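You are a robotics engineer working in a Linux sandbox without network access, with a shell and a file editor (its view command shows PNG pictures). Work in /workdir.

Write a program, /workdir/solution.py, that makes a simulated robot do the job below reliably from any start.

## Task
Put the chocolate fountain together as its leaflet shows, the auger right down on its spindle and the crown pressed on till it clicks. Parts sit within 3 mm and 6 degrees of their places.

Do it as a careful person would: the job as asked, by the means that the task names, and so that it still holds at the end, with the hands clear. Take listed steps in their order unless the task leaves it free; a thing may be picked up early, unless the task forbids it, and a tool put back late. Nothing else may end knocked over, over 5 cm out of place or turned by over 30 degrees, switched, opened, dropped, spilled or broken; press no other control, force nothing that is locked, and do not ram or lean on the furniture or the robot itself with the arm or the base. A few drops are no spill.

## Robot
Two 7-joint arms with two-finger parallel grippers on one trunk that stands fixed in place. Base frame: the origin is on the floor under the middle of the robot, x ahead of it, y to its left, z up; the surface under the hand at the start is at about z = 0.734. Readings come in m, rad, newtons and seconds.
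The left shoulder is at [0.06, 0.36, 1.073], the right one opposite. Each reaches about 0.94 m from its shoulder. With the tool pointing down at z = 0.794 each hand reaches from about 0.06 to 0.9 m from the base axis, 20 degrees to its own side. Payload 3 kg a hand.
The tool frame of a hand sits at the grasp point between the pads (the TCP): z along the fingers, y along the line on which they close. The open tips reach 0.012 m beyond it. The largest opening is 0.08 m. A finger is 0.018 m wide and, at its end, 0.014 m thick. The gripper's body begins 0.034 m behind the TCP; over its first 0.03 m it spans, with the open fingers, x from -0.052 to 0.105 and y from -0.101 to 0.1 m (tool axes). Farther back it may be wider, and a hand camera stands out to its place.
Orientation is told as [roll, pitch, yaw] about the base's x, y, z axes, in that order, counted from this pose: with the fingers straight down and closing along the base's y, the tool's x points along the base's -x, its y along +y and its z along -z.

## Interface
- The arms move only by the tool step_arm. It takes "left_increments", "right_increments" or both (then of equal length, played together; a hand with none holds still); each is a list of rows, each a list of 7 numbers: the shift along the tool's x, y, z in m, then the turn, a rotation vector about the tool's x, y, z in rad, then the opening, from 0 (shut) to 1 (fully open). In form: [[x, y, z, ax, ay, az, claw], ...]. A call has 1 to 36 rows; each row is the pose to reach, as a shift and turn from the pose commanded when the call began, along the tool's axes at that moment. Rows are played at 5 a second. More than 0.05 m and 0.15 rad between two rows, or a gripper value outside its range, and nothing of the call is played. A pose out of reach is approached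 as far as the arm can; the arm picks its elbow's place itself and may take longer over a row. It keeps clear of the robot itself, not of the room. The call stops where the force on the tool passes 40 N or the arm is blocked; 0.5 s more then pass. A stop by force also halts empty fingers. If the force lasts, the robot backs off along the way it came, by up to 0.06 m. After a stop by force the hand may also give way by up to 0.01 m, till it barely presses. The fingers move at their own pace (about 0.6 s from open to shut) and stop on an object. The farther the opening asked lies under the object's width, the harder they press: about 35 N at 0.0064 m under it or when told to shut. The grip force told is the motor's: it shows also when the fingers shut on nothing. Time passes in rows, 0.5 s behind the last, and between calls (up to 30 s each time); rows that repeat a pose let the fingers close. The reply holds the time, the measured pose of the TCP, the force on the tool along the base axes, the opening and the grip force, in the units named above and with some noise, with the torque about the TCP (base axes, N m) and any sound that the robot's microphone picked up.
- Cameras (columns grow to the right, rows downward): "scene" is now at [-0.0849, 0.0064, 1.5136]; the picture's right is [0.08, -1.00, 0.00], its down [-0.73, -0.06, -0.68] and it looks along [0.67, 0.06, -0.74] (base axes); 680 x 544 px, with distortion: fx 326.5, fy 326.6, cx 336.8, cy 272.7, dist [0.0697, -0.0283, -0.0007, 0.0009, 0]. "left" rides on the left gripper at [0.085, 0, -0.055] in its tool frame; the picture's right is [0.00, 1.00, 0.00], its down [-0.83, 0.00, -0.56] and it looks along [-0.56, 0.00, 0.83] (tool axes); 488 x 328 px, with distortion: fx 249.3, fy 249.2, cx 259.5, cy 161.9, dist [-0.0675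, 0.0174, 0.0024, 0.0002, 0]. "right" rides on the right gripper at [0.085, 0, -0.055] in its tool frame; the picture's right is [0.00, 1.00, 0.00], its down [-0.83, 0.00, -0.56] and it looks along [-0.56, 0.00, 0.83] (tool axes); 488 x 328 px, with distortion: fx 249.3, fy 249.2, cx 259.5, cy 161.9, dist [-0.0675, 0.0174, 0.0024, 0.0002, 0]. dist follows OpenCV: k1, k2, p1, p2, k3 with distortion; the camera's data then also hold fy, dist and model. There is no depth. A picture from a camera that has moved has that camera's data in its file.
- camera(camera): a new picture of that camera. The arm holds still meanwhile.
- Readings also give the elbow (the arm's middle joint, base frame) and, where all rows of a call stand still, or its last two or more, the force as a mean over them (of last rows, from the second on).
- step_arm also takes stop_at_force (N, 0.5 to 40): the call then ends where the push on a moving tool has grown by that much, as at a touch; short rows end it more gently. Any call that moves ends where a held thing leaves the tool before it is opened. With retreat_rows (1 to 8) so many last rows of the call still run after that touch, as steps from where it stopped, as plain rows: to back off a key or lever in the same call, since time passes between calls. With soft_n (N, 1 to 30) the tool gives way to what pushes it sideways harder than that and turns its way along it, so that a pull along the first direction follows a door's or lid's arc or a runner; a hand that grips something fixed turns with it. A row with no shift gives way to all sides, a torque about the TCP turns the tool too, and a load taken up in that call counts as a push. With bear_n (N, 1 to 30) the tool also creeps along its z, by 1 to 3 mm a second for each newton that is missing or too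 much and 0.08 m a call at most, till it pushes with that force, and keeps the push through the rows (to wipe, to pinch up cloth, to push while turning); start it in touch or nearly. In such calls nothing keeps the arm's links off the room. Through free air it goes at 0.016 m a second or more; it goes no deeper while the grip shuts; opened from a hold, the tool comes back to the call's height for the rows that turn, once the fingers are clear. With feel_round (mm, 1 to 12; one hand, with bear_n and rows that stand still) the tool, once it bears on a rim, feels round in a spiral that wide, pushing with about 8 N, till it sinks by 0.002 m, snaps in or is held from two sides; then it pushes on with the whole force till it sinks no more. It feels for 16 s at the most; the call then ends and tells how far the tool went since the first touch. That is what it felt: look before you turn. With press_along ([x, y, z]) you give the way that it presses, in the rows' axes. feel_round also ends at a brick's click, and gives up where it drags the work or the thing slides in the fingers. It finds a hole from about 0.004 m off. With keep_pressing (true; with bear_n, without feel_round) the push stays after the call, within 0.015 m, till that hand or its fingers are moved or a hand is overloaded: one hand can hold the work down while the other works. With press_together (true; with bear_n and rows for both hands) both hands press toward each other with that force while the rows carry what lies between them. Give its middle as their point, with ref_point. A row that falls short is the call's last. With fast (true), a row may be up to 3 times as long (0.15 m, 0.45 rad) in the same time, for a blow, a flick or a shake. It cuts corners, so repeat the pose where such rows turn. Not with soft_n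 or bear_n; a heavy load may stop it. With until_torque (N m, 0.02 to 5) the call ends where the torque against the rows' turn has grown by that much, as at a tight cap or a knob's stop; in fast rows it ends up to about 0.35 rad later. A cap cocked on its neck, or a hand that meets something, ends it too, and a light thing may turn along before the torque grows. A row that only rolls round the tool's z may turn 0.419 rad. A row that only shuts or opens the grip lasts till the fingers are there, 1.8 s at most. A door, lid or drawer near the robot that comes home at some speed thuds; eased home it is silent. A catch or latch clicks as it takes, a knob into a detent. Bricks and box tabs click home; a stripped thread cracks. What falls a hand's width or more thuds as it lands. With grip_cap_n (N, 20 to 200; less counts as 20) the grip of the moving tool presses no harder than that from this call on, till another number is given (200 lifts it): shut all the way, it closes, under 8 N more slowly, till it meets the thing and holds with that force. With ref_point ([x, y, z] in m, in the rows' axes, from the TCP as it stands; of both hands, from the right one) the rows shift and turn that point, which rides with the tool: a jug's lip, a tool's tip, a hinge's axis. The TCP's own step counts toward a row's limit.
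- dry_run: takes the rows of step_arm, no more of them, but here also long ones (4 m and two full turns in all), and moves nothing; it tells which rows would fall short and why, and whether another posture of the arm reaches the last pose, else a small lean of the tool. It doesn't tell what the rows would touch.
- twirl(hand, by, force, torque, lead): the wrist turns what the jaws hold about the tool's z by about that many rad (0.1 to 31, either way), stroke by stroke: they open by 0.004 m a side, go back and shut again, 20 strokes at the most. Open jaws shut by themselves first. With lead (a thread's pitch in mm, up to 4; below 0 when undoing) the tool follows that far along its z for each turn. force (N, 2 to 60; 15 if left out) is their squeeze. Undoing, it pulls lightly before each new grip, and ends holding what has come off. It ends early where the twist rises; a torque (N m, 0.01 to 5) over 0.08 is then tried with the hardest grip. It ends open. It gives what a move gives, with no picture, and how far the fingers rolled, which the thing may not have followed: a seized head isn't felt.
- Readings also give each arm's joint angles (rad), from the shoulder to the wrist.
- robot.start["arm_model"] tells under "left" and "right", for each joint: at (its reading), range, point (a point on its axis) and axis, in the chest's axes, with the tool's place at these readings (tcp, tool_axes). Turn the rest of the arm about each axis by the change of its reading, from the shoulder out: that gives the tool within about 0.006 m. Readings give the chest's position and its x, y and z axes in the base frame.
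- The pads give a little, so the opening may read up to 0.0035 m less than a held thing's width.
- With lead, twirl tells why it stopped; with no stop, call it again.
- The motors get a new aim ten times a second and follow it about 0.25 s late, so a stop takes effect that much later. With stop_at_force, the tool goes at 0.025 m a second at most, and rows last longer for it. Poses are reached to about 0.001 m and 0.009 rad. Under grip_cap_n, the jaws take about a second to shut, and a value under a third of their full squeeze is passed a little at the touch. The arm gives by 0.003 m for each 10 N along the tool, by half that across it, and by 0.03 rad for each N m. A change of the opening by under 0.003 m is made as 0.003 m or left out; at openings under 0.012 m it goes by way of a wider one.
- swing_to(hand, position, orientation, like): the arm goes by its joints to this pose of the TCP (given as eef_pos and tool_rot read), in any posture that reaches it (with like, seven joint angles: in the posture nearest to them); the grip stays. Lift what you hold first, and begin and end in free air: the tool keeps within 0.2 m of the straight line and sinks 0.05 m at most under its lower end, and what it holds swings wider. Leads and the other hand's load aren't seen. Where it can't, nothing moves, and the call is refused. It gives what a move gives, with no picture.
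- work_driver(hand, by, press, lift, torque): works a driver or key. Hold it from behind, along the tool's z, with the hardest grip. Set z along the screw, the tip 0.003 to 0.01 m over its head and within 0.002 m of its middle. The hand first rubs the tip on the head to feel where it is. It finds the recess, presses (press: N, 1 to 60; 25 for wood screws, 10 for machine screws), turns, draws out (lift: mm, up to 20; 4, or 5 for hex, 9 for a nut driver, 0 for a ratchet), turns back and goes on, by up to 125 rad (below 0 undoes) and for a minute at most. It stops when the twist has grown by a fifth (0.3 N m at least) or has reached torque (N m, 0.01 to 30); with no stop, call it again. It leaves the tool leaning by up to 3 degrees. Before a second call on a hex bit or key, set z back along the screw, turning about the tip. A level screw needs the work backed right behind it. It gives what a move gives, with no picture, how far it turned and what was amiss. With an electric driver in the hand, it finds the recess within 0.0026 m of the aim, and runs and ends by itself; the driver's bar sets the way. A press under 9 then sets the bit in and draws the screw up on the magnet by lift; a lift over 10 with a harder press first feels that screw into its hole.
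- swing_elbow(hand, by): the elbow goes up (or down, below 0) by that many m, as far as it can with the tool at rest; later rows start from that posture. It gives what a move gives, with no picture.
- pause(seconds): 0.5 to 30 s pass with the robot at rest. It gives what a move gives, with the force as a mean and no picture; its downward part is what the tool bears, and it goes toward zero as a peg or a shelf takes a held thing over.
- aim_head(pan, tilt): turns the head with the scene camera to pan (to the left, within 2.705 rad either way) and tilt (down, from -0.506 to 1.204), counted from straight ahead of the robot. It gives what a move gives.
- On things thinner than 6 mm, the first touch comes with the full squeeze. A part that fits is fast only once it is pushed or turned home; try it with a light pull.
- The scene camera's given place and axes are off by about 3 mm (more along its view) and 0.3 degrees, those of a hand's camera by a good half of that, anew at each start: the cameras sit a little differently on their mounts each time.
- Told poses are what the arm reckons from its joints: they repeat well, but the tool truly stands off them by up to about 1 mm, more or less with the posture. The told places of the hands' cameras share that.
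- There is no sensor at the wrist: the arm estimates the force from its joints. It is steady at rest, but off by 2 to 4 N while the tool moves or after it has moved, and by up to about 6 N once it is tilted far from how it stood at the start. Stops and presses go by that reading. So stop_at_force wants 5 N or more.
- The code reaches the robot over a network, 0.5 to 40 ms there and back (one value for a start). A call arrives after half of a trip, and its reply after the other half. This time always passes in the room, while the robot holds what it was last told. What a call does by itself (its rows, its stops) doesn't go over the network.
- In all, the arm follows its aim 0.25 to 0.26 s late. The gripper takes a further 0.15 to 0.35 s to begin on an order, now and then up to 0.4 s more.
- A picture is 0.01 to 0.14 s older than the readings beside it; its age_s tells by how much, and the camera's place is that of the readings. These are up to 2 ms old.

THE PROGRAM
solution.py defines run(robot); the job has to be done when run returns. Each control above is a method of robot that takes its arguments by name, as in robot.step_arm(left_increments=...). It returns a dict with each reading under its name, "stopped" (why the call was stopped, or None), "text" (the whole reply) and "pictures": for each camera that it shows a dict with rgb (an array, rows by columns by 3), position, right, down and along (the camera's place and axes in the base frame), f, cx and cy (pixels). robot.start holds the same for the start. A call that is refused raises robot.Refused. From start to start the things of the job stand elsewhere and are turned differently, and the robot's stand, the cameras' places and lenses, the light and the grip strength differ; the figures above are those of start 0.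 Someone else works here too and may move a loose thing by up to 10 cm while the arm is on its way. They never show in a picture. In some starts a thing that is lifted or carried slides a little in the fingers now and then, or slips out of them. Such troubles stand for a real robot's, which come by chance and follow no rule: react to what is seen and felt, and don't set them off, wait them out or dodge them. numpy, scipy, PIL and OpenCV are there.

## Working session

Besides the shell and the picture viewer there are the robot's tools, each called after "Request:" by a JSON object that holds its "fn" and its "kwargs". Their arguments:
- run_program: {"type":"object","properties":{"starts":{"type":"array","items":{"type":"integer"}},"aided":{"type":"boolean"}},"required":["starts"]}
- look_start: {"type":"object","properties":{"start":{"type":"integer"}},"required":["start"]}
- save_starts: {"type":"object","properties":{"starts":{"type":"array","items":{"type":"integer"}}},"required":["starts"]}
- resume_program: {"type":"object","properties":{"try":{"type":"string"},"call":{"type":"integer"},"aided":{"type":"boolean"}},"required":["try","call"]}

Start 0 reads:
time: 0.0
left_eef_pos: [0.5056, 0.3264, 1.0773]
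left_tool_rot: [0.0, 0.0, 0.002]
left_force: [0.0, 0.0, 0.0]
left_wrist_torque: [0.0, 0.0, 0.0]
left_finger_gap: 0.08
left_grip_force: 0.1
left_joint angles: [-0.009, -0.307, 0.08, 2.386, 0.026, 1.061, 0.056]
left_elbow: [0.043, 0.353, 1.3991]
right_eef_pos: [0.5779, -0.1751, 1.0483]
right_tool_rot: [0.0, 0.0, 0.002]
right_force: [0.0, 0.0, 0.0]
right_wrist_torque: [0.0, 0.0, 0.0]
right_finger_gap: 0.08
right_grip_force: 0.1
right_joint angles: [0.265, 0.03, 0.079, 2.094, -0.002, 1.019, 0.344]
right_elbow: [0.147, -0.33, 1.3859]
chest position: [-0.0, 0.0, 1.0731]
chest axes: [[1.0, 0.0004, 0.0], [-0.0004, 1.0, 0.0], [0.0, 0.0, 1.0]]
head pan, tilt: [0.082, 0.827]
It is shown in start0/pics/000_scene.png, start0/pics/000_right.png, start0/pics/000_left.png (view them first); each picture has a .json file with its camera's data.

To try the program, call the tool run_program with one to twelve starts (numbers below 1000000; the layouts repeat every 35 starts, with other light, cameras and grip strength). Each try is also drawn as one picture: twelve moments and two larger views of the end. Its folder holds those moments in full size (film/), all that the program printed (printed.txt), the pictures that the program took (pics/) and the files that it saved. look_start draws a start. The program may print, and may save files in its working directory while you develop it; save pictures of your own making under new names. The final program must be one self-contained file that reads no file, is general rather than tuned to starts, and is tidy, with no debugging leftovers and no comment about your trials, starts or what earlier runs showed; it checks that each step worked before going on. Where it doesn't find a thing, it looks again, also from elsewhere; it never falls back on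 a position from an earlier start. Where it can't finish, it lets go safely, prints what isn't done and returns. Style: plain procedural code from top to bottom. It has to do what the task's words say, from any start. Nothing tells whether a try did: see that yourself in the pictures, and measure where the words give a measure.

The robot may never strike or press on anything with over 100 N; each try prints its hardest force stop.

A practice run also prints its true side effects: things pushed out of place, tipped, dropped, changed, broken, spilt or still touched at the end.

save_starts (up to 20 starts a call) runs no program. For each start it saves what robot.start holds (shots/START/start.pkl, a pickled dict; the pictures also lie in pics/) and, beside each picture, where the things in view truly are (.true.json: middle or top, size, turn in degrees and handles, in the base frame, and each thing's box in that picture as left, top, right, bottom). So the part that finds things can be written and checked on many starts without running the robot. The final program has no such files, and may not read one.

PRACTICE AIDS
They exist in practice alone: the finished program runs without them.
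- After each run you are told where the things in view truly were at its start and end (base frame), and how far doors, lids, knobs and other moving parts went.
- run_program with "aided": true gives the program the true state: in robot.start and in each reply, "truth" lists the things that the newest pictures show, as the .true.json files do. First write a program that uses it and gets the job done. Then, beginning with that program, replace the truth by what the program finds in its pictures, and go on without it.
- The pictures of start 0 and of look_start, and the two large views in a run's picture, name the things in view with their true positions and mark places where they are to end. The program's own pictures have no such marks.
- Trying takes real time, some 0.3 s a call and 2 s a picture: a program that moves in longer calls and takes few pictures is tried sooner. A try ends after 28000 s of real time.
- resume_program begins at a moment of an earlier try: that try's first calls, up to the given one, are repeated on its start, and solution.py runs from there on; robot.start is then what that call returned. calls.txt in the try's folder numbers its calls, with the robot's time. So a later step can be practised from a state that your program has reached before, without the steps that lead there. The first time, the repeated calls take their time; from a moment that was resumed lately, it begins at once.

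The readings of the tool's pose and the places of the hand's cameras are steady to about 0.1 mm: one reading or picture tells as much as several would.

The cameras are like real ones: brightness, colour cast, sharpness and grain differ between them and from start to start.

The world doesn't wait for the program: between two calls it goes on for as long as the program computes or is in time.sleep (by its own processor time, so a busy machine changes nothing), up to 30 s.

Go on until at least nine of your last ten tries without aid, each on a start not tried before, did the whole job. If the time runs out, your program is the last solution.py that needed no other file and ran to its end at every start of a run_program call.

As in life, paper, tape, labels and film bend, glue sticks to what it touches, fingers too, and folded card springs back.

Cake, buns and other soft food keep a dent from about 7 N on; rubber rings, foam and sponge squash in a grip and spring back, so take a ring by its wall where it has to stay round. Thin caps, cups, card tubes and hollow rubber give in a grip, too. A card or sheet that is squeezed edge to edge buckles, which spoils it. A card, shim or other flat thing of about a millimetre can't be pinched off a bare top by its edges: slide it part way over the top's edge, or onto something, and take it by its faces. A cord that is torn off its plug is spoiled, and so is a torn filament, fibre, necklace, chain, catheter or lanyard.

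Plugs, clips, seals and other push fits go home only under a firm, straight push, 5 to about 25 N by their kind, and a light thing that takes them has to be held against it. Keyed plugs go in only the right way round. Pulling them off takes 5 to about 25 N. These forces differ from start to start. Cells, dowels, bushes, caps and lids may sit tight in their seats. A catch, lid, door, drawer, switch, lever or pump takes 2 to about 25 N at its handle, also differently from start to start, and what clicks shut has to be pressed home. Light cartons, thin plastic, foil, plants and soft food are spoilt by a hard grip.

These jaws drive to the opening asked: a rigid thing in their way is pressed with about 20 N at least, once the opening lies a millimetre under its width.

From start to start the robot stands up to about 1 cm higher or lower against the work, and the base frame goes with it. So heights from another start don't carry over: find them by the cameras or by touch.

```bash
cd /workdir; ls -laR . | head -50; cat start0/pics/*.json; nproc; free -g; python3 -c "import cv2,scipy,numpy;print(cv2.__version__,scipy.__version__,numpy.__version__)"; pip list 2>/dev/null
```

```text
.:
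total 16
drwxr-xr-x  4 agent agent 4096 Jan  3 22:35 .
drwxr-xr-x 22 root  root  4096 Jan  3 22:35 ..
drwxr-xr-x  2 agent agent 4096 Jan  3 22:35 pics
drwxr-xr-x  3 agent agent 4096 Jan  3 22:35 start0

./pics:
total 8
drwxr-xr-x 2 agent agent 4096 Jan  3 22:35 .
drwxr-xr-x 4 agent agent 4096 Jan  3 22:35 ..

./start0:
total 12
drwxr-xr-x 3 agent agent 4096 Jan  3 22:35 .
drwxr-xr-x 4 agent agent 4096 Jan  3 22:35 ..
drwxr-xr-x 2 agent agent 4096 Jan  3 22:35 pics

./start0/pics:
total 972
drwxr-xr-x 2 agent agent   4096 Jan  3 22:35 .
drwxr-xr-x 3 agent agent   4096 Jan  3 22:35 ..
-rw-r--r-- 1 agent agent    271 Jan  1  1970 000_left.json
-rw-r--r-- 1 agent agent 260653 Jan  1  1970 000_left.png
-rw-r--r-- 1 agent agent    276 Jan  1  1970 000_right.json
-rw-r--r-- 1 agent agent 250817 Jan  1  1970 000_right.png
-rw-r--r-- 1 agent agent    278 Jan  1  1970 000_scene.json
-rw-r--r-- 1 agent agent 458472 Jan  1  1970 000_scene.png
{"position": [0.4203, 0.3264, 1.1315], "right": [-0.001, 1.0, 0.0006], "down": [0.8269, 0.0005, 0.5623], "along": [0.5623, 0.0011, -0.827], "f": 249.3, "cx": 259.5, "cy": 161.9, "fy": 249.2, "dist": [-0.0675, 0.0174, 0.0024, 0.0002, 0], "model": "radial", "age_s": 0.026}{"position": [0.4923, -0.1752, 1.1047], "right": [0.0002, 1.0, -0.0002], "down": [0.8276, -0.0001, 0.5613], "along": [0.5613, -0.0003, -0.8276], "f": 249.3, "cx": 259.5, "cy": 161.9, "fy": 249.2, "dist": [-0.0675, 0.0174, 0.0024, 0.0002, 0], "model": "radial", "age_s": 0.041}{"position": [-0.0849, 0.0064, 1.5136], "right": [0.0819, -0.9966, 0.0], "down": [-0.7337, -0.0603, -0.6768], "along": [0.6745, 0.0554, -0.7362], "f": 326.5, "cx": 336.8, "cy": 272.7, "fy": 326.6, "dist": [0.0697, -0.0283, -0.0007, 0.0009, 0], "model": "radial", "age_s": 0.046}2
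               total        used        free      shared  buff/cache   available
Mem:               3           0           3           0           0           3
Swap:              0           0           0
4.12.0 1.16.1 2.3.5
```

View /workdir/start0/pics/000_scene.png

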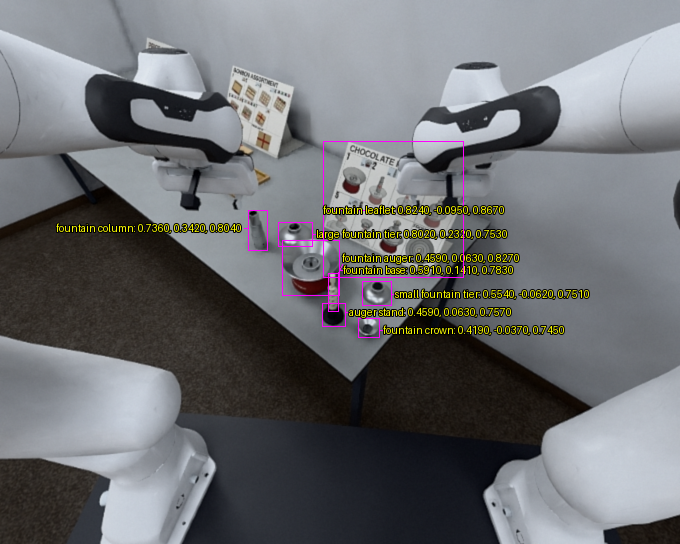

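View /workdir/start0/pics/000_right.png

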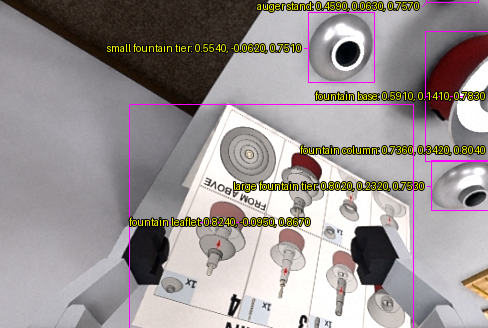

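View /workdir/start0/pics/000_left.png

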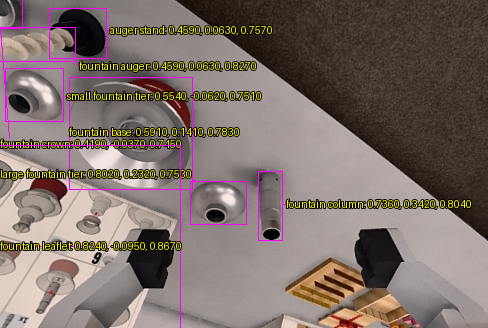

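Request:
{"fn": "save_starts", "kwargs": {"starts": [0,1,2,3,4,5,6,7,8,9,10,11,12,13,14,15,16,17,18,19]}}

```text
shots/0: start.pkl, pics/000_scene.true.json, pics/000_right.true.json, pics/000_left.true.json
shots/1: start.pkl, pics/000_scene.true.json, pics/000_right.true.json, pics/000_left.true.json
shots/2: start.pkl, pics/000_scene.true.json, pics/000_right.true.json, pics/000_left.true.json
shots/3: start.pkl, pics/000_scene.true.json, pics/000_right.true.json, pics/000_left.true.json
shots/4: start.pkl, pics/000_scene.true.json, pics/000_right.true.json, pics/000_left.true.json
shots/5: start.pkl, pics/000_scene.true.json, pics/000_right.true.json, pics/000_left.true.json
shots/6: start.pkl, pics/000_scene.true.json, pics/000_right.true.json, pics/000_left.true.json
shots/7: start.pkl, pics/000_scene.true.json, pics/000_right.true.json, pics/000_left.true.json
shots/8: start.pkl, pics/000_scene.true.json, pics/000_right.true.json, pics/000_left.true.json
shots/9: start.pkl, pics/000_scene.true.json, pics/000_right.true.json, pics/000_left.true.json
shots/10: start.pkl, pics/000_scene.true.json, pics/000_right.true.json, pics/000_left.true.json
shots/11: start.pkl, pics/000_scene.true.json, pics/000_right.true.json, pics/000_left.true.json
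shots/12: start.pkl, pics/000_scene.true.json, pics/000_right.true.json, pics/000_left.true.json
shots/13: start.pkl, pics/000_scene.true.json, pics/000_right.true.json, pics/000_left.true.json
shots/14: start.pkl, pics/000_scene.true.json, pics/000_right.true.json, pics/000_left.true.json
shots/15: start.pkl, pics/000_scene.true.json, pics/000_right.true.json, pics/000_left.true.json
shots/16: start.pkl, pics/000_scene.true.json, pics/000_right.true.json, pics/000_left.true.json
shots/17: start.pkl, pics/000_scene.true.json, pics/000_right.true.json, pics/000_left.true.json
shots/18: start.pkl, pics/000_scene.true.json, pics/000_right.true.json, pics/000_left.true.json
shots/19: start.pkl, pics/000_scene.true.json, pics/000_right.true.json, pics/000_left.true.json
```

Request:
{"fn": "look_start", "kwargs": {"start": 1}}

```text
time: 0.0
left_eef_pos: [0.4801, 0.2069, 1.0561]
left_tool_rot: [0.0, 0.0, 0.001]
left_force: [0.0, 0.0, 0.0]
left_wrist_torque: [0.0, 0.0, 0.0]
left_finger_gap: 0.08
left_grip_force: 0.0
left_joint angles: [0.211, -0.286, 0.131, 2.421, 0.044, 1.007, 0.316]
left_elbow: [0.0469, 0.3519, 1.3989]
right_eef_pos: [0.6327, -0.2782, 1.0866]
right_tool_rot: [0.002, 0.0, -0.002]
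right_force: [0.0, 0.0, 0.0]
right_wrist_torque: [0.0, 0.0, 0.0]
right_finger_gap: 0.08
right_grip_force: 0.1
right_joint angles: [0.084, 0.08, 0.059, 1.927, -0.003, 1.133, 0.145]
right_elbow: [0.1668, -0.3461, 1.381]
chest position: [-0.0, -0.0, 1.0728]
chest axes: [[1.0, -0.0003, 0.0], [0.0003, 1.0, 0.0], [0.0, 0.0, 1.0]]
head pan, tilt: [0.03, 0.836]
pictures: runs/002_start1/pics/000_scene.png, runs/002_start1/pics/000_right.png, runs/002_start1/pics/000_left.png
```

Request:
{"fn": "save_starts", "kwargs": {"starts": [20,21,22,23,24,25,26,27,28,29,30,31,32,33,34]}}

```text
shots/20: start.pkl, pics/000_scene.true.json, pics/000_right.true.json, pics/000_left.true.json
shots/21: start.pkl, pics/000_scene.true.json, pics/000_right.true.json, pics/000_left.true.json
shots/22: start.pkl, pics/000_scene.true.json, pics/000_right.true.json, pics/000_left.true.json
shots/23: start.pkl, pics/000_scene.true.json, pics/000_right.true.json, pics/000_left.true.json
shots/24: start.pkl, pics/000_scene.true.json, pics/000_right.true.json, pics/000_left.true.json
shots/25: start.pkl, pics/000_scene.true.json, pics/000_right.true.json, pics/000_left.true.json
shots/26: start.pkl, pics/000_scene.true.json, pics/000_right.true.json, pics/000_left.true.json
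shots/27: start.pkl, pics/000_scene.true.json, pics/000_right.true.json, pics/000_left.true.json
shots/28: start.pkl, pics/000_scene.true.json, pics/000_right.true.json, pics/000_left.true.json
shots/29: start.pkl, pics/000_scene.true.json, pics/000_right.true.json, pics/000_left.true.json
shots/30: start.pkl, pics/000_scene.true.json, pics/000_right.true.json, pics/000_left.true.json
shots/31: start.pkl, pics/000_scene.true.json, pics/000_right.true.json, pics/000_left.true.json
shots/32: start.pkl, pics/000_scene.true.json, pics/000_right.true.json, pics/000_left.true.json
shots/33: start.pkl, pics/000_scene.true.json, pics/000_right.true.json, pics/000_left.true.json
shots/34: start.pkl, pics/000_scene.true.json, pics/000_right.true.json, pics/000_left.true.json
```

```bash
cd /workdir; ls shots/0 shots/0/pics; cat shots/0/pics/000_scene.true.json; echo; python3 -c "
import pickle
s=pickle.load(open('shots/0/start.pkl','rb'))
for k,v in s.items():
    if k=='pictures':
        for c,p in v.items(): print(c,{a:(b if a!='rgb' else b.shape) for a,b in p.items()})
    else: print(k,':',repr(v))
"
```

```text
shots/0:
pics
start.pkl

shots/0/pics:
000_left.json
000_left.png
000_left.true.json
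000_right.json
000_right.png
000_right.true.json
000_scene.json
000_scene.png
000_scene.true.json
{"time_s": 0.0, "things": [{"name": "fountain base", "centre": [0.591, 0.141, 0.783], "size": [0.172, 0.172, 0.098], "yaw": -128.0, "tilt": 0, "foot_top_z": [0.734, 0.832], "box": [282, 240, 339, 295]}, {"name": "fountain column", "centre": [0.736, 0.342, 0.804], "size": [0.044, 0.044, 0.14], "yaw": 137.0, "tilt": 0, "foot_top_z": [0.734, 0.874], "box": [248, 210, 267, 250]}, {"name": "fountain auger", "centre": [0.459, 0.063, 0.827], "size": [0.024, 0.024, 0.17], "yaw": -132.0, "tilt": 0, "foot_top_z": [0.742, 0.912], "box": [328, 273, 338, 311]}, {"name": "large fountain tier", "centre": [0.802, 0.232, 0.753], "size": [0.123, 0.123, 0.038], "yaw": 70.0, "tilt": 0, "foot_top_z": [0.734, 0.772], "box": [278, 222, 312, 246]}, {"name": "small fountain tier", "centre": [0.554, -0.062, 0.751], "size": [0.091, 0.091, 0.034], "yaw": -9.0, "tilt": 0, "foot_top_z": [0.734, 0.768], "box": [362, 281, 391, 305]}, {"name": "fountain crown", "centre": [0.419, -0.037, 0.745], "size": [0.056, 0.056, 0.022], "yaw": -10.0, "tilt": 0, "foot_top_z": [0.734, 0.756], "box": [358, 318, 379, 337]}, {"name": "fountain leaflet", "centre": [0.824, -0.095, 0.867], "size": [0.42, 0.193, 0.265], "yaw": -121.0, "tilt": 0, "foot_top_z": [0.734, 0.999], "box": [323, 141, 463, 277]}, {"name": "auger stand", "centre": [0.459, 0.063, 0.757], "size": [0.064, 0.064, 0.045], "yaw": -132.0, "tilt": 0, "foot_top_z": [0.734, 0.779], "box": [322, 303, 345, 326]}]}
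stopped : None
text : 'time: 0.0\nleft_eef_pos: [0.5056, 0.3264, 1.0773]\nleft_tool_rot: [0.0, 0.0, 0.002]\nleft_force: [0.0, 0.0, 0.0]\nleft_wrist_torque: [0.0, 0.0, 0.0]\nleft_finger_gap: 0.08\nleft_grip_force: 0.1\nleft_joint angles: [-0.009, -0.307, 0.08, 2.386, 0.026, 1.061, 0.056]\nleft_elbow: [0.043, 0.353, 1.3991]\nright_eef_pos: [0.5779, -0.1751, 1.0483]\nright_tool_rot: [0.0, 0.0, 0.002]\nright_force: [0.0, 0.0, 0.0]\nright_wrist_torque: [0.0, 0.0, 0.0]\nright_finger_gap: 0.08\nright_grip_force: 0.1\nright_joint angles: [0.265, 0.03, 0.079, 2.094, -0.002, 1.019, 0.344]\nright_elbow: [0.147, -0.33, 1.3859]\nchest position: [-0.0, 0.0, 1.0731]\nchest axes: [[1.0, 0.0004, 0.0], [-0.0004, 1.0, 0.0], [0.0, 0.0, 1.0]]\nhead pan, tilt: [0.082, 0.827]'
time : 0.0
left_eef_pos : [0.5056, 0.3264, 1.0773]
left_tool_rot : [0.0, 0.0, 0.002]
left_force : [0.0, 0.0, 0.0]
left_wrist_torque : [0.0, 0.0, 0.0]
left_finger_gap : 0.08
left_grip_force : 0.1
left_joint angles : [-0.009, -0.307, 0.08, 2.386, 0.026, 1.061, 0.056]
left_elbow : [0.043, 0.353, 1.3991]
right_eef_pos : [0.5779, -0.1751, 1.0483]
right_tool_rot : [0.0, 0.0, 0.002]
right_force : [0.0, 0.0, 0.0]
right_wrist_torque : [0.0, 0.0, 0.0]
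right_finger_gap : 0.08
right_grip_force : 0.1
right_joint angles : [0.265, 0.03, 0.079, 2.094, -0.002, 1.019, 0.344]
right_elbow : [0.147, -0.33, 1.3859]
chest position : [-0.0, 0.0, 1.0731]
chest axes : [[1.0, 0.0004, 0.0], [-0.0004, 1.0, 0.0], [0.0, 0.0, 1.0]]
head pan, tilt : [0.082, 0.827]
scene {'position': array([-0.0849,  0.0064,  1.5136]), 'right': array([ 0.0819, -0.9966,  0.    ]), 'down': array([-0.7337, -0.0603, -0.6768]), 'along': array([ 0.6745,  0.0554, -0.7362]), 'f': 326.5, 'cx': 336.8, 'cy': 272.7, 'fy': 326.6, 'dist': array([ 0.0697, -0.0283, -0.0007,  0.0009,  0.    ]), 'model': 'radial', 'age_s': 0.046, 'rgb': (544, 680, 3)}
right {'position': array([ 0.4923, -0.1752,  1.1047]), 'right': array([ 2.e-04,  1.e+00, -2.e-04]), 'down': array([ 8.276e-01, -1.000e-04,  5.613e-01]), 'along': array([ 5.613e-01, -3.000e-04, -8.276e-01]), 'f': 249.3, 'cx': 259.5, 'cy': 161.9, 'fy': 249.2, 'dist': array([-0.0675,  0.0174,  0.0024,  0.0002,  0.    ]), 'model': 'radial', 'age_s': 0.041, 'rgb': (328, 488, 3)}
left {'position': array([0.4203, 0.3264, 1.1315]), 'right': array([-1.e-03,  1.e+00,  6.e-04]), 'down': array([8.269e-01, 5.000e-04, 5.623e-01]), 'along': array([ 0.5623,  0.0011, -0.827 ]), 'f': 249.3, 'cx': 259.5, 'cy': 161.9, 'fy': 249.2, 'dist': array([-0.0675,  0.0174,  0.0024,  0.0002,  0.    ]), 'model': 'radial', 'age_s': 0.026, 'rgb': (328, 488, 3)}
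arm_model : {'left': {'at': [-0.0089, -0.30753, 0.07959, 2.38587, 0.02688, 1.06203, 0.05568], 'range': [[-2.86234, 2.86234], [-1.72788, 1.72788], [-2.86234, 2.86234], [0.10472, 3.03687], [-2.86234, 2.86234], [-0.57596, 3.12414], [-3.64774, 2.07694]], 'point': [[0.06, 0.36, 0.0], [0.06, 0.36, 0.0], [-0.0356, 0.3592, 0.3012], [0.0428, 0.3533, 0.3261], [0.4177, 0.3309, 0.2112], [0.4177, 0.3309, 0.2112], [0.5056, 0.3262, 0.1043]], 'axis': [[0.0, 0.0, -1.0], [-0.0088, 1.0, 0.0], [0.3027, 0.0027, -0.9531], [0.067, 0.9975, 0.0241], [-0.8723, 0.0468, 0.4867], [0.0539, 0.9985, 0.0005], [-0.0005, -0.0005, 1.0]], 'slides': [False, False, False, False, False, False, False], 'tcp': [0.5057, 0.3262, 0.0043], 'tool_axes': [[-1.0, -0.0017, -0.0005], [-0.0017, 1.0, 0.0005], [0.0005, 0.0005, -1.0]]}, 'right': {'at': [0.26442, 0.02897, 0.07854, 2.09422, -0.00244, 1.0191, 0.34383], 'range': [[-2.86234, 2.86234], [-1.72788, 1.72788], [-2.86234, 2.86234], [0.10472, 3.03687], [-2.86234, 2.86234], [-0.57596, 3.12414], [-3.64774, 2.07694]], 'point': [[0.06, -0.36, 0.0], [0.06, -0.36, 0.0], [0.0688, -0.3576, 0.3159], [0.1465, -0.3299, 0.3135], [0.495, -0.2051, 0.1822], [0.495, -0.2051, 0.1822], [0.5778, -0.1753, 0.0752]], 'axis': [[0.0, 0.0, 1.0], [-0.2614, 0.9652, 0.0], [0.028, 0.0076, 0.9996], [-0.3364, 0.9417, 0.0023], [0.8013, 0.2875, -0.5247], [-0.3376, 0.9413, 0.0001], [-0.0006, -0.0001, -1.0]], 'slides': [False, False, False, False, False, False, False], 'tcp': [0.5777, -0.1754, -0.0248], 'tool_axes': [[-1.0, -0.0006, 0.0006], [-0.0006, 1.0, -0.0001], [-0.0006, -0.0001, -1.0]]}}
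```

```bash
cd /workdir; cat > summ.py <<'E'
import json,pickle,numpy as np
for s in range(35):
    T={}
    for c in ['scene','left','right']:
        for t in json.load(open(f'shots/{s}/pics/000_{c}.true.json'))['things']:
            T.setdefault(t['name'],t)
    st=pickle.load(open(f'shots/{s}/start.pkl','rb'))
    print(s,st['left_eef_pos'],st['right_eef_pos'],st['head pan, tilt'],st['chest position'])
    for n,t in T.items(): print('    ',n,t['centre'],t['size'],t['yaw'],t['tilt'],t['foot_top_z'],{k:v for k,v in t.items() if k not in('name','centre','size','yaw','tilt','foot_top_z','box')} or '')
E
python3 summ.py | head -150
python3 -c "
from PIL import Image
for k in range(3):
    M=Image.new('RGB',(4*480,3*384))
    for i in range(12):
        s=k*12+i
        if s<35: M.paste(Image.open(f'shots/{s}/pics/000_scene.png').crop((140,80,540,400)).resize((480,384)),(i%4*480,i//4*384))
    M.save(f'pics/m{k}.png')
"
```

```text
0 [0.5056, 0.3264, 1.0773] [0.5779, -0.1751, 1.0483] [0.082, 0.827] [-0.0, 0.0, 1.0731]
     fountain base [0.591, 0.141, 0.783] [0.172, 0.172, 0.098] -128.0 0 [0.734, 0.832] 
     fountain column [0.736, 0.342, 0.804] [0.044, 0.044, 0.14] 137.0 0 [0.734, 0.874] 
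     fountain auger [0.459, 0.063, 0.827] [0.024, 0.024, 0.17] -132.0 0 [0.742, 0.912] 
     large fountain tier [0.802, 0.232, 0.753] [0.123, 0.123, 0.038] 70.0 0 [0.734, 0.772] 
     small fountain tier [0.554, -0.062, 0.751] [0.091, 0.091, 0.034] -9.0 0 [0.734, 0.768] 
     fountain crown [0.419, -0.037, 0.745] [0.056, 0.056, 0.022] -10.0 0 [0.734, 0.756] 
     fountain leaflet [0.824, -0.095, 0.867] [0.42, 0.193, 0.265] -121.0 0 [0.734, 0.999] 
     auger stand [0.459, 0.063, 0.757] [0.064, 0.064, 0.045] -132.0 0 [0.734, 0.779] 
1 [0.4801, 0.2069, 1.0561] [0.6327, -0.2782, 1.0866] [0.03, 0.836] [-0.0, -0.0, 1.0728]
     fountain base [0.663, 0.092, 0.769] [0.172, 0.172, 0.098] -109.0 0 [0.72, 0.818] 
     fountain column [0.597, 0.257, 0.79] [0.044, 0.044, 0.14] -123.0 0 [0.72, 0.86] 
     fountain auger [0.585, -0.064, 0.813] [0.024, 0.024, 0.17] -117.0 0 [0.728, 0.898] 
     large fountain tier [0.799, 0.329, 0.739] [0.123, 0.123, 0.038] -174.0 0 [0.72, 0.758] 
     small fountain tier [0.71, -0.101, 0.737] [0.091, 0.091, 0.034] -3.0 0 [0.72, 0.754] 
     fountain crown [0.487, -0.131, 0.731] [0.056, 0.056, 0.022] 169.0 0 [0.72, 0.742] 
     auger stand [0.585, -0.064, 0.743] [0.064, 0.064, 0.045] -117.0 0 [0.72, 0.765] 
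2 [0.366, 0.6476, 1.0064] [0.4819, -0.1988, 1.0743] [0.143, 0.876] [0.0001, -0.0002, 1.073]
     fountain base [0.661, 0.083, 0.78] [0.172, 0.172, 0.098] 60.0 0 [0.731, 0.829] 
     fountain column [0.744, 0.315, 0.801] [0.044, 0.044, 0.14] 98.0 0 [0.731, 0.871] 
     fountain auger [0.46, -0.008, 0.824] [0.024, 0.024, 0.17] -115.0 0 [0.739, 0.909] 
     large fountain tier [0.894, 0.186, 0.75] [0.123, 0.123, 0.038] -44.0 0 [0.731, 0.769] 
     small fountain tier [0.543, -0.15, 0.748] [0.091, 0.091, 0.034] 22.0 0 [0.731, 0.765] 
     fountain crown [0.385, -0.074, 0.742] [0.056, 0.056, 0.022] 178.0 0 [0.731, 0.753] 
     auger stand [0.46, -0.008, 0.754] [0.064, 0.064, 0.045] -115.0 0 [0.731, 0.776] 
     fountain leaflet [0.839, -0.172, 0.864] [0.42, 0.193, 0.265] -124.0 0 [0.731, 0.996] 
3 [0.463, 0.2964, 1.0905] [0.5411, -0.1573, 1.0054] [0.157, 0.88] [-0.0002, -0.0001, 1.0728]
     fountain base [0.721, 0.205, 0.77] [0.172, 0.172, 0.098] -138.0 0 [0.721, 0.819] 
     fountain column [0.903, 0.126, 0.791] [0.044, 0.044, 0.14] 17.0 0 [0.721, 0.861] 
     fountain auger [0.561, 0.041, 0.814] [0.024, 0.024, 0.17] -145.0 0 [0.729, 0.899] 
     large fountain tier [0.872, 0.33, 0.74] [0.123, 0.123, 0.038] 72.0 0 [0.721, 0.759] 
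     small fountain tier [0.671, -0.062, 0.738] [0.091, 0.091, 0.034] 110.0 0 [0.721, 0.755] 
     fountain crown [0.46, 0.019, 0.732] [0.056, 0.056, 0.022] 41.0 0 [0.721, 0.743] 
     auger stand [0.561, 0.041, 0.743] [0.064, 0.064, 0.045] -145.0 0 [0.721, 0.766] 
4 [0.3201, 0.6893, 1.0284] [0.5888, -0.1363, 1.0091] [0.084, 0.806] [0.0, -0.0, 1.0731]
     fountain base [0.756, 0.153, 0.778] [0.172, 0.172, 0.098] -129.0 0 [0.729, 0.827] 
     fountain column [0.787, 0.386, 0.799] [0.044, 0.044, 0.14] 69.0 0 [0.729, 0.869] 
     fountain auger [0.579, 0.176, 0.822] [0.024, 0.024, 0.17] -132.0 0 [0.737, 0.907] 
     large fountain tier [0.902, 0.328, 0.748] [0.123, 0.123, 0.038] 121.0 0 [0.729, 0.767] 
     small fountain tier [0.655, -0.061, 0.746] [0.091, 0.091, 0.034] 115.0 0 [0.729, 0.763] 
     fountain crown [0.509, 0.051, 0.74] [0.056, 0.056, 0.022] -68.0 0 [0.729, 0.751] 
     auger stand [0.579, 0.176, 0.752] [0.064, 0.064, 0.045] -132.0 0 [0.729, 0.774] 
5 [0.5876, 0.3001, 1.0293] [0.6287, -0.179, 1.0816] [0.01, 0.84] [-0.0001, -0.0001, 1.0729]
     fountain base [0.705, 0.084, 0.787] [0.172, 0.172, 0.098] 63.0 0 [0.738, 0.836] 
     fountain column [0.588, 0.203, 0.808] [0.044, 0.044, 0.14] -147.0 0 [0.738, 0.878] 
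     fountain auger [0.479, 0.126, 0.831] [0.024, 0.024, 0.17] -131.0 0 [0.746, 0.916] 
     large fountain tier [0.911, 0.332, 0.757] [0.123, 0.123, 0.038] -19.0 0 [0.738, 0.776] 
     small fountain tier [0.622, -0.075, 0.755] [0.091, 0.091, 0.034] 67.0 0 [0.738, 0.772] 
     fountain crown [0.496, -0.037, 0.749] [0.056, 0.056, 0.022] -178.0 0 [0.738, 0.76] 
     auger stand [0.479, 0.126, 0.761] [0.064, 0.064, 0.045] -131.0 0 [0.738, 0.783] 
6 [0.5202, 0.2215, 1.0774] [0.5781, -0.1914, 1.1037] [0.047, 0.815] [-0.0, -0.0001, 1.0729]
     fountain base [0.72, 0.035, 0.784] [0.172, 0.172, 0.098] 147.0 0 [0.735, 0.833] 
     fountain column [0.752, 0.314, 0.805] [0.044, 0.044, 0.14] -17.0 0 [0.735, 0.875] 
     fountain auger [0.555, 0.096, 0.828] [0.024, 0.024, 0.17] -133.0 0 [0.743, 0.913] 
     large fountain tier [0.9, 0.138, 0.754] [0.123, 0.123, 0.038] 133.0 0 [0.735, 0.773] 
     small fountain tier [0.523, -0.053, 0.752] [0.091, 0.091, 0.034] 126.0 0 [0.735, 0.769] 
     fountain crown [0.611, -0.104, 0.746] [0.056, 0.056, 0.022] -140.0 0 [0.735, 0.757] 
     auger stand [0.555, 0.096, 0.757] [0.064, 0.064, 0.045] -133.0 0 [0.735, 0.78] 
7 [0.5596, 0.3287, 1.0949] [0.5071, -0.1512, 1.011] [-0.028, 0.82] [-0.0001, -0.0001, 1.073]
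     fountain base [0.732, 0.112, 0.77] [0.172, 0.172, 0.098] -130.0 0 [0.721, 0.819] 
     fountain column [0.582, 0.196, 0.791] [0.044, 0.044, 0.14] -114.0 0 [0.721, 0.861] 
     fountain auger [0.527, 0.006, 0.814] [0.024, 0.024, 0.17] -158.0 0 [0.729, 0.899] 
     large fountain tier [0.872, 0.324, 0.74] [0.123, 0.123, 0.038] 36.0 0 [0.721, 0.759] 
     small fountain tier [0.689, -0.066, 0.738] [0.091, 0.091, 0.034] 63.0 0 [0.721, 0.755] 
     fountain crown [0.642, -0.194, 0.732] [0.056, 0.056, 0.022] -97.0 0 [0.721, 0.743] 
     auger stand [0.527, 0.006, 0.744] [0.064, 0.064, 0.045] -158.0 0 [0.721, 0.766] 
8 [0.5436, 0.1585, 1.0628] [0.5249, -0.2549, 1.0515] [0.035, 0.89] [-0.0001, 0.0, 1.0729]
     fountain base [0.651, -0.008, 0.771] [0.172, 0.172, 0.098] -132.0 0 [0.722, 0.82] 
     fountain column [0.387, 0.053, 0.792] [0.044, 0.044, 0.14] -56.0 0 [0.722, 0.862] 
     fountain auger [0.432, -0.039, 0.815] [0.024, 0.024, 0.17] -150.0 0 [0.73, 0.9] 
     large fountain tier [0.767, 0.187, 0.741] [0.123, 0.123, 0.038] 56.0 0 [0.722, 0.76] 
     small fountain tier [0.516, -0.173, 0.739] [0.091, 0.091, 0.034] 3.0 0 [0.722, 0.756] 
     fountain crown [0.382, -0.125, 0.733] [0.056, 0.056, 0.022] 163.0 0 [0.722, 0.744] 
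     fountain leaflet [0.798, -0.176, 0.855] [0.42, 0.193, 0.265] -135.0 0 [0.722, 0.987] 
     auger stand [0.432, -0.039, 0.745] [0.064, 0.064, 0.045] -150.0 0 [0.722, 0.767] 
9 [0.5692, 0.3134, 1.0621] [0.5665, -0.2124, 1.1025] [0.166, 0.763] [-0.0001, -0.0, 1.0729]
     fountain base [0.738, 0.092, 0.789] [0.172, 0.172, 0.098] 99.0 0 [0.74, 0.838] 
     fountain column [0.567, 0.291, 0.81] [0.044, 0.044, 0.14] 177.0 0 [0.74, 0.88] 
     fountain auger [0.57, -0.001, 0.833] [0.024, 0.024, 0.17] -56.0 0 [0.748, 0.918] 
     large fountain tier [0.725, 0.332, 0.759] [0.123, 0.123, 0.038] -154.0 0 [0.74, 0.778] 
     small fountain tier [0.794, -0.101, 0.757] [0.091, 0.091, 0.034] -67.0 0 [0.74, 0.774] 
     fountain crown [0.684, -0.13, 0.751] [0.056, 0.056, 0.022] -109.0 0 [0.74, 0.762] 
     auger stand [0.57, -0.001, 0.762] [0.064, 0.064, 0.045] -56.0 0 [0.74, 0.785] 
10 [0.6165, 0.2182, 1.0853] [0.5069, -0.1823, 1.0777] [0.117, 0.808] [-0.0002, 0.0, 1.073]
     fountain base [0.736, 0.077, 0.774] [0.172, 0.172, 0.098] -106.0 0 [0.725, 0.823] 
     fountain column [0.614, 0.269, 0.795] [0.044, 0.044, 0.14] 61.0 0 [0.725, 0.865] 
     fountain auger [0.554, 0.071, 0.818] [0.024, 0.024, 0.17] -94.0 0 [0.733, 0.903] 
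     large fountain tier [0.795, 0.394, 0.744] [0.123, 0.123, 0.038] -110.0 0 [0.725, 0.763] 
     small fountain tier [0.778, -0.121, 0.742] [0.091, 0.091, 0.034] -176.0 0 [0.725, 0.759] 
     fountain crown [0.542, -0.067, 0.736] [0.056, 0.056, 0.022] 103.0 0 [0.725, 0.747] 
     auger stand [0.554, 0.071, 0.747] [0.064, 0.064, 0.045] -94.0 0 [0.725, 0.77] 
11 [0.4635, 0.2519, 1.1141] [0.662, -0.2157, 1.1023] [0.147, 0.812] [-0.0, 0.0, 1.0731]
     fountain base [0.509, 0.097, 0.787] [0.172, 0.172, 0.098] -104.0 0 [0.738, 0.836] 
     fountain column [0.673, 0.138, 0.808] [0.044, 0.044, 0.14] -154.0 0 [0.738, 0.878] 
     fountain auger [0.486, -0.044, 0.831] [0.024, 0.024, 0.17] -99.0 0 [0.746, 0.916] 
     large fountain tier [0.657, 0.394, 0.757] [0.123, 0.123, 0.038] -85.0 0 [0.738, 0.776] 
     small fountain tier [0.641, -0.105, 0.755] [0.091, 0.091, 0.034] -87.0 0 [0.738, 0.772] 
     fountain crown [0.455, -0.127, 0.749] [0.056, 0.056, 0.022] 180.0 0 [0.738, 0.76] 
     auger stand [0.486, -0.044, 0.761] [0.064, 0.064, 0.045] -99.0 0 [0.738, 0.783] 
12 [0.5119, 0.1988, 1.0837] [0.5161, -0.1678, 1.1039] [0.026, 0.808] [0.0002, 0.0001, 1.073]
     fountain base [0.746, 0.112, 0.781] [0.172, 0.172, 0.098] -63.0 0 [0.732, 0.83] 
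     fountain column [0.586, 0.054, 0.802] [0.044, 0.044, 0.14] 45.0 0 [0.732, 0.872] 
     fountain auger [0.675, -0.079, 0.825] [0.024, 0.024, 0.17] -88.0 0 [0.74, 0.91] 
     large fountain tier [0.562, 0.231, 0.751] [0.123, 0.123, 0.038] 43.0 0 [0.732, 0.77] 
     small fountain tier [0.828, -0.042, 0.749] [0.091, 0.091, 0.034] 37.0 0 [0.732, 0.766] 
     fountain crown [0.761, -0.146, 0.743] [0.056, 0.056, 0.022] 169.0 0 [0.732, 0.754] 
     auger stand [0.675, -0.079, 0.754] [0.064, 0.064, 0.045] -88.0 0 [0.732, 0.777] 
13 [0.5934, 0.2498, 1.071] [0.5215, -0.321, 1.0853] [-0.086, 0.887] [0.0001, 0.0, 1.073]
     fountain base [0.648, 0.039, 0.774] [0.172, 0.172, 0.098] -15.0 0 [0.725, 0.823] 
     fountain column [0.548, 0.187, 0.795] [0.044, 0.044, 0.14] 126.0 0 [0.725, 0.865] 
     fountain auger [0.436, -0.02, 0.818] [0.024, 0.024, 0.17] -123.0 0 [0.733, 0.903] 
     large fountain tier [0.821, 0.234, 0.744] [0.123, 0.123, 0.038] -109.0 0 [0.725, 0.763] 
     small fountain tier [0.499, -0.187, 0.742] [0.091, 0.091, 0.034] -130.0 0 [0.725, 0.759] 
     fountain crown [0.352, -0.086, 0.736] [0.056, 0.056, 0.022] 122.0 0 [0.725, 0.747] 
     fountain leaflet [0.814, -0.226, 0.858] [0.42, 0.193, 0.265] -120.0 0 [0.725, 0.99] 
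14 [0.4794, 0.271, 1.1175] [0.5434, -0.2015, 1.0496] [0.044, 0.833] [-0.0001, 0.0001, 1.0731]
     fountain base [0.647, 0.121, 0.788] [0.172, 0.172, 0.098] 100.0 0 [0.739, 0.837] 
     fountain column [0.452, 0.022, 0.809] [0.044, 0.044, 0.14] -119.0 0 [0.739, 0.879] 
     fountain auger [0.454, -0.084, 0.832] [0.024, 0.024, 0.17] -98.0 0 [0.747, 0.917] 
     large fountain tier [0.619, 0.355, 0.758] [0.123, 0.123, 0.038] -172.0 0 [0.739, 0.777] 
     small fountain tier [0.662, -0.09, 0.756] [0.091, 0.091, 0.034] 139.0 0 [0.739, 0.773] 
     fountain crown [0.491, -0.194, 0.75] [0.056, 0.056, 0.022] 90.0 0 [0.739, 0.761] 
     auger stand [0.454, -0.084, 0.762] [0.064, 0.064, 0.045] -98.0 0 [0.739, 0.784] 
15 [0.5169, 0.3829, 1.0506] [0.6523, -0.1373, 1.0052] [0.054, 0.78] [0.0, 0.0001, 1.0728]
     fountain base [0.612, 0.175, 0.782] [0.172, 0.172, 0.098] -39.0 0 [0.733, 0.831] 
     fountain column [0.782, 0.081, 0.803] [0.044, 0.044, 0.14] 156.0 0 [0.733, 0.873] 
     fountain auger [0.505, 0.048, 0.826] [0.024, 0.024, 0.17] -106.0 0 [0.741, 0.911] 
     large fountain tier [0.834, 0.292, 0.752] [0.123, 0.123, 0.038] 33.0 0 [0.733, 0.771] 
     small fountain tier [0.692, -0.057, 0.75] [0.091, 0.091, 0.034] -162.0 0 [0.733, 0.767] 
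     fountain crown [0.575, -0.013, 0.744] [0.056, 0.056, 0.022] 30.0 0 [0.733, 0.755] 
     fountain leaflet [0.916, -0.083, 0.866] [0.42, 0.193, 0.265] -131.0 0 [0.733, 0.998] 
     auger stand [0.505, 0.048, 0.756] [0.064, 0.064, 0.045] -106.0 0 [0.733, 0.778] 
16 [0.6385, 0.1083, 1.0504] [0.5004, -0.4029, 1.0409] [-0.106, 0.904] [-0.0001, 0.0, 1.073]
     fountain base [0.681, -0.107, 0.772] [0.172, 0.172, 0.098] -60.0 0 [0.723, 0.821] 
     fountain column [0.713, 0.11, 0.793] [0.044, 0.044, 0.14] 132.0 0 [0.723, 0.863] 
     fountain auger [0.472, -0.153, 0.816] [0.024, 0.024, 0.17] -170.0 0 [0.731, 0.901] 
     large fountain tier [0.866, -0.036, 0.742] [0.123, 0.123, 0.038] -44.0 0 [0.723, 0.761] 
     small fountain tier [0.549, -0.285, 0.74] [0.091, 0.091, 0.034] 26.0 0 [0.723, 0.757] 
     fountain crown [0.33, -0.122, 0.734] [0.056, 0.056, 0.022] 139.0 0 [0.723, 0.745] 
     fountain leaflet [0.789, -0.352, 0.856] [0.42, 0.193, 0.265] -149.0 0 [0.723, 0.988] 
     auger stand [0.472, -0.153, 0.745] [0.064, 0.064, 0.045] -170.0 0 [0.723, 0.768] 
17 [0.5567, 0.3073, 1.0388] [0.6467, -0.222, 1.0926] [0.225, 0.66] [0.0001, -0.0001, 1.0729]
     fountain base [0.63, 0.113, 0.788] [0.172, 0.172, 0.098] 116.0 0 [0.739, 0.837] 
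     fountain column [0.732, 0.284, 0.809] [0.044, 0.044, 0.14] -175.0 0 [0.739, 0.879] 
     fountain auger [0.547, -0.04, 0.832] [0.024, 0.024, 0.17] -129.0 0 [0.747, 0.917] 
     large fountain tier [0.882, 0.219, 0.758] [0.123, 0.123, 0.038] -104.0 0 [0.739, 0.777] 
     small fountain tier [0.69, -0.141, 0.756] [0.091, 0.091, 0.034] 60.0 0 [0.739, 0.773] 
     fountain crown [0.499, -0.111, 0.75] [0.056, 0.056, 0.022] 37.0 0 [0.739, 0.761] 
     fountain leaflet [0.906, -0.205, 0.871] [0.42, 0.193, 0.265] -125.0 0 [0.739, 1.004] 
     auger stand [0.547, -0.04, 0.761] [0.064, 0.064, 0.045] -129.0 0 [0.739, 0.784] Traceback (most recent call last):
  File "/workdir/summ.py", line 9, in <module>
    for n,t in T.items(): print('    ',n,t['centre'],t['size'],t['yaw'],t['tilt'],t['foot_top_z'],{k:v for k,v in t.items() if k not in('name','centre','size','yaw','tilt','foot_top_z','box')} or '')
                          ~~~~~^^^^^^^^^^^^^^^^^^^^^^^^^^^^^^^^^^^^^^^^^^^^^^^^^^^^^^^^^^^^^^^^^^^^^^^^^^^^^^^^^^^^^^^^^^^^^^^^^^^^^^^^^^^^^^^^^^^^^^^^^^^^^^^^^^^^^^^^^^^^^^^^^^^^^^^^^^^^^^^^^^^^^^^^
BrokenPipeError: [Errno 32] Broken pipe
```

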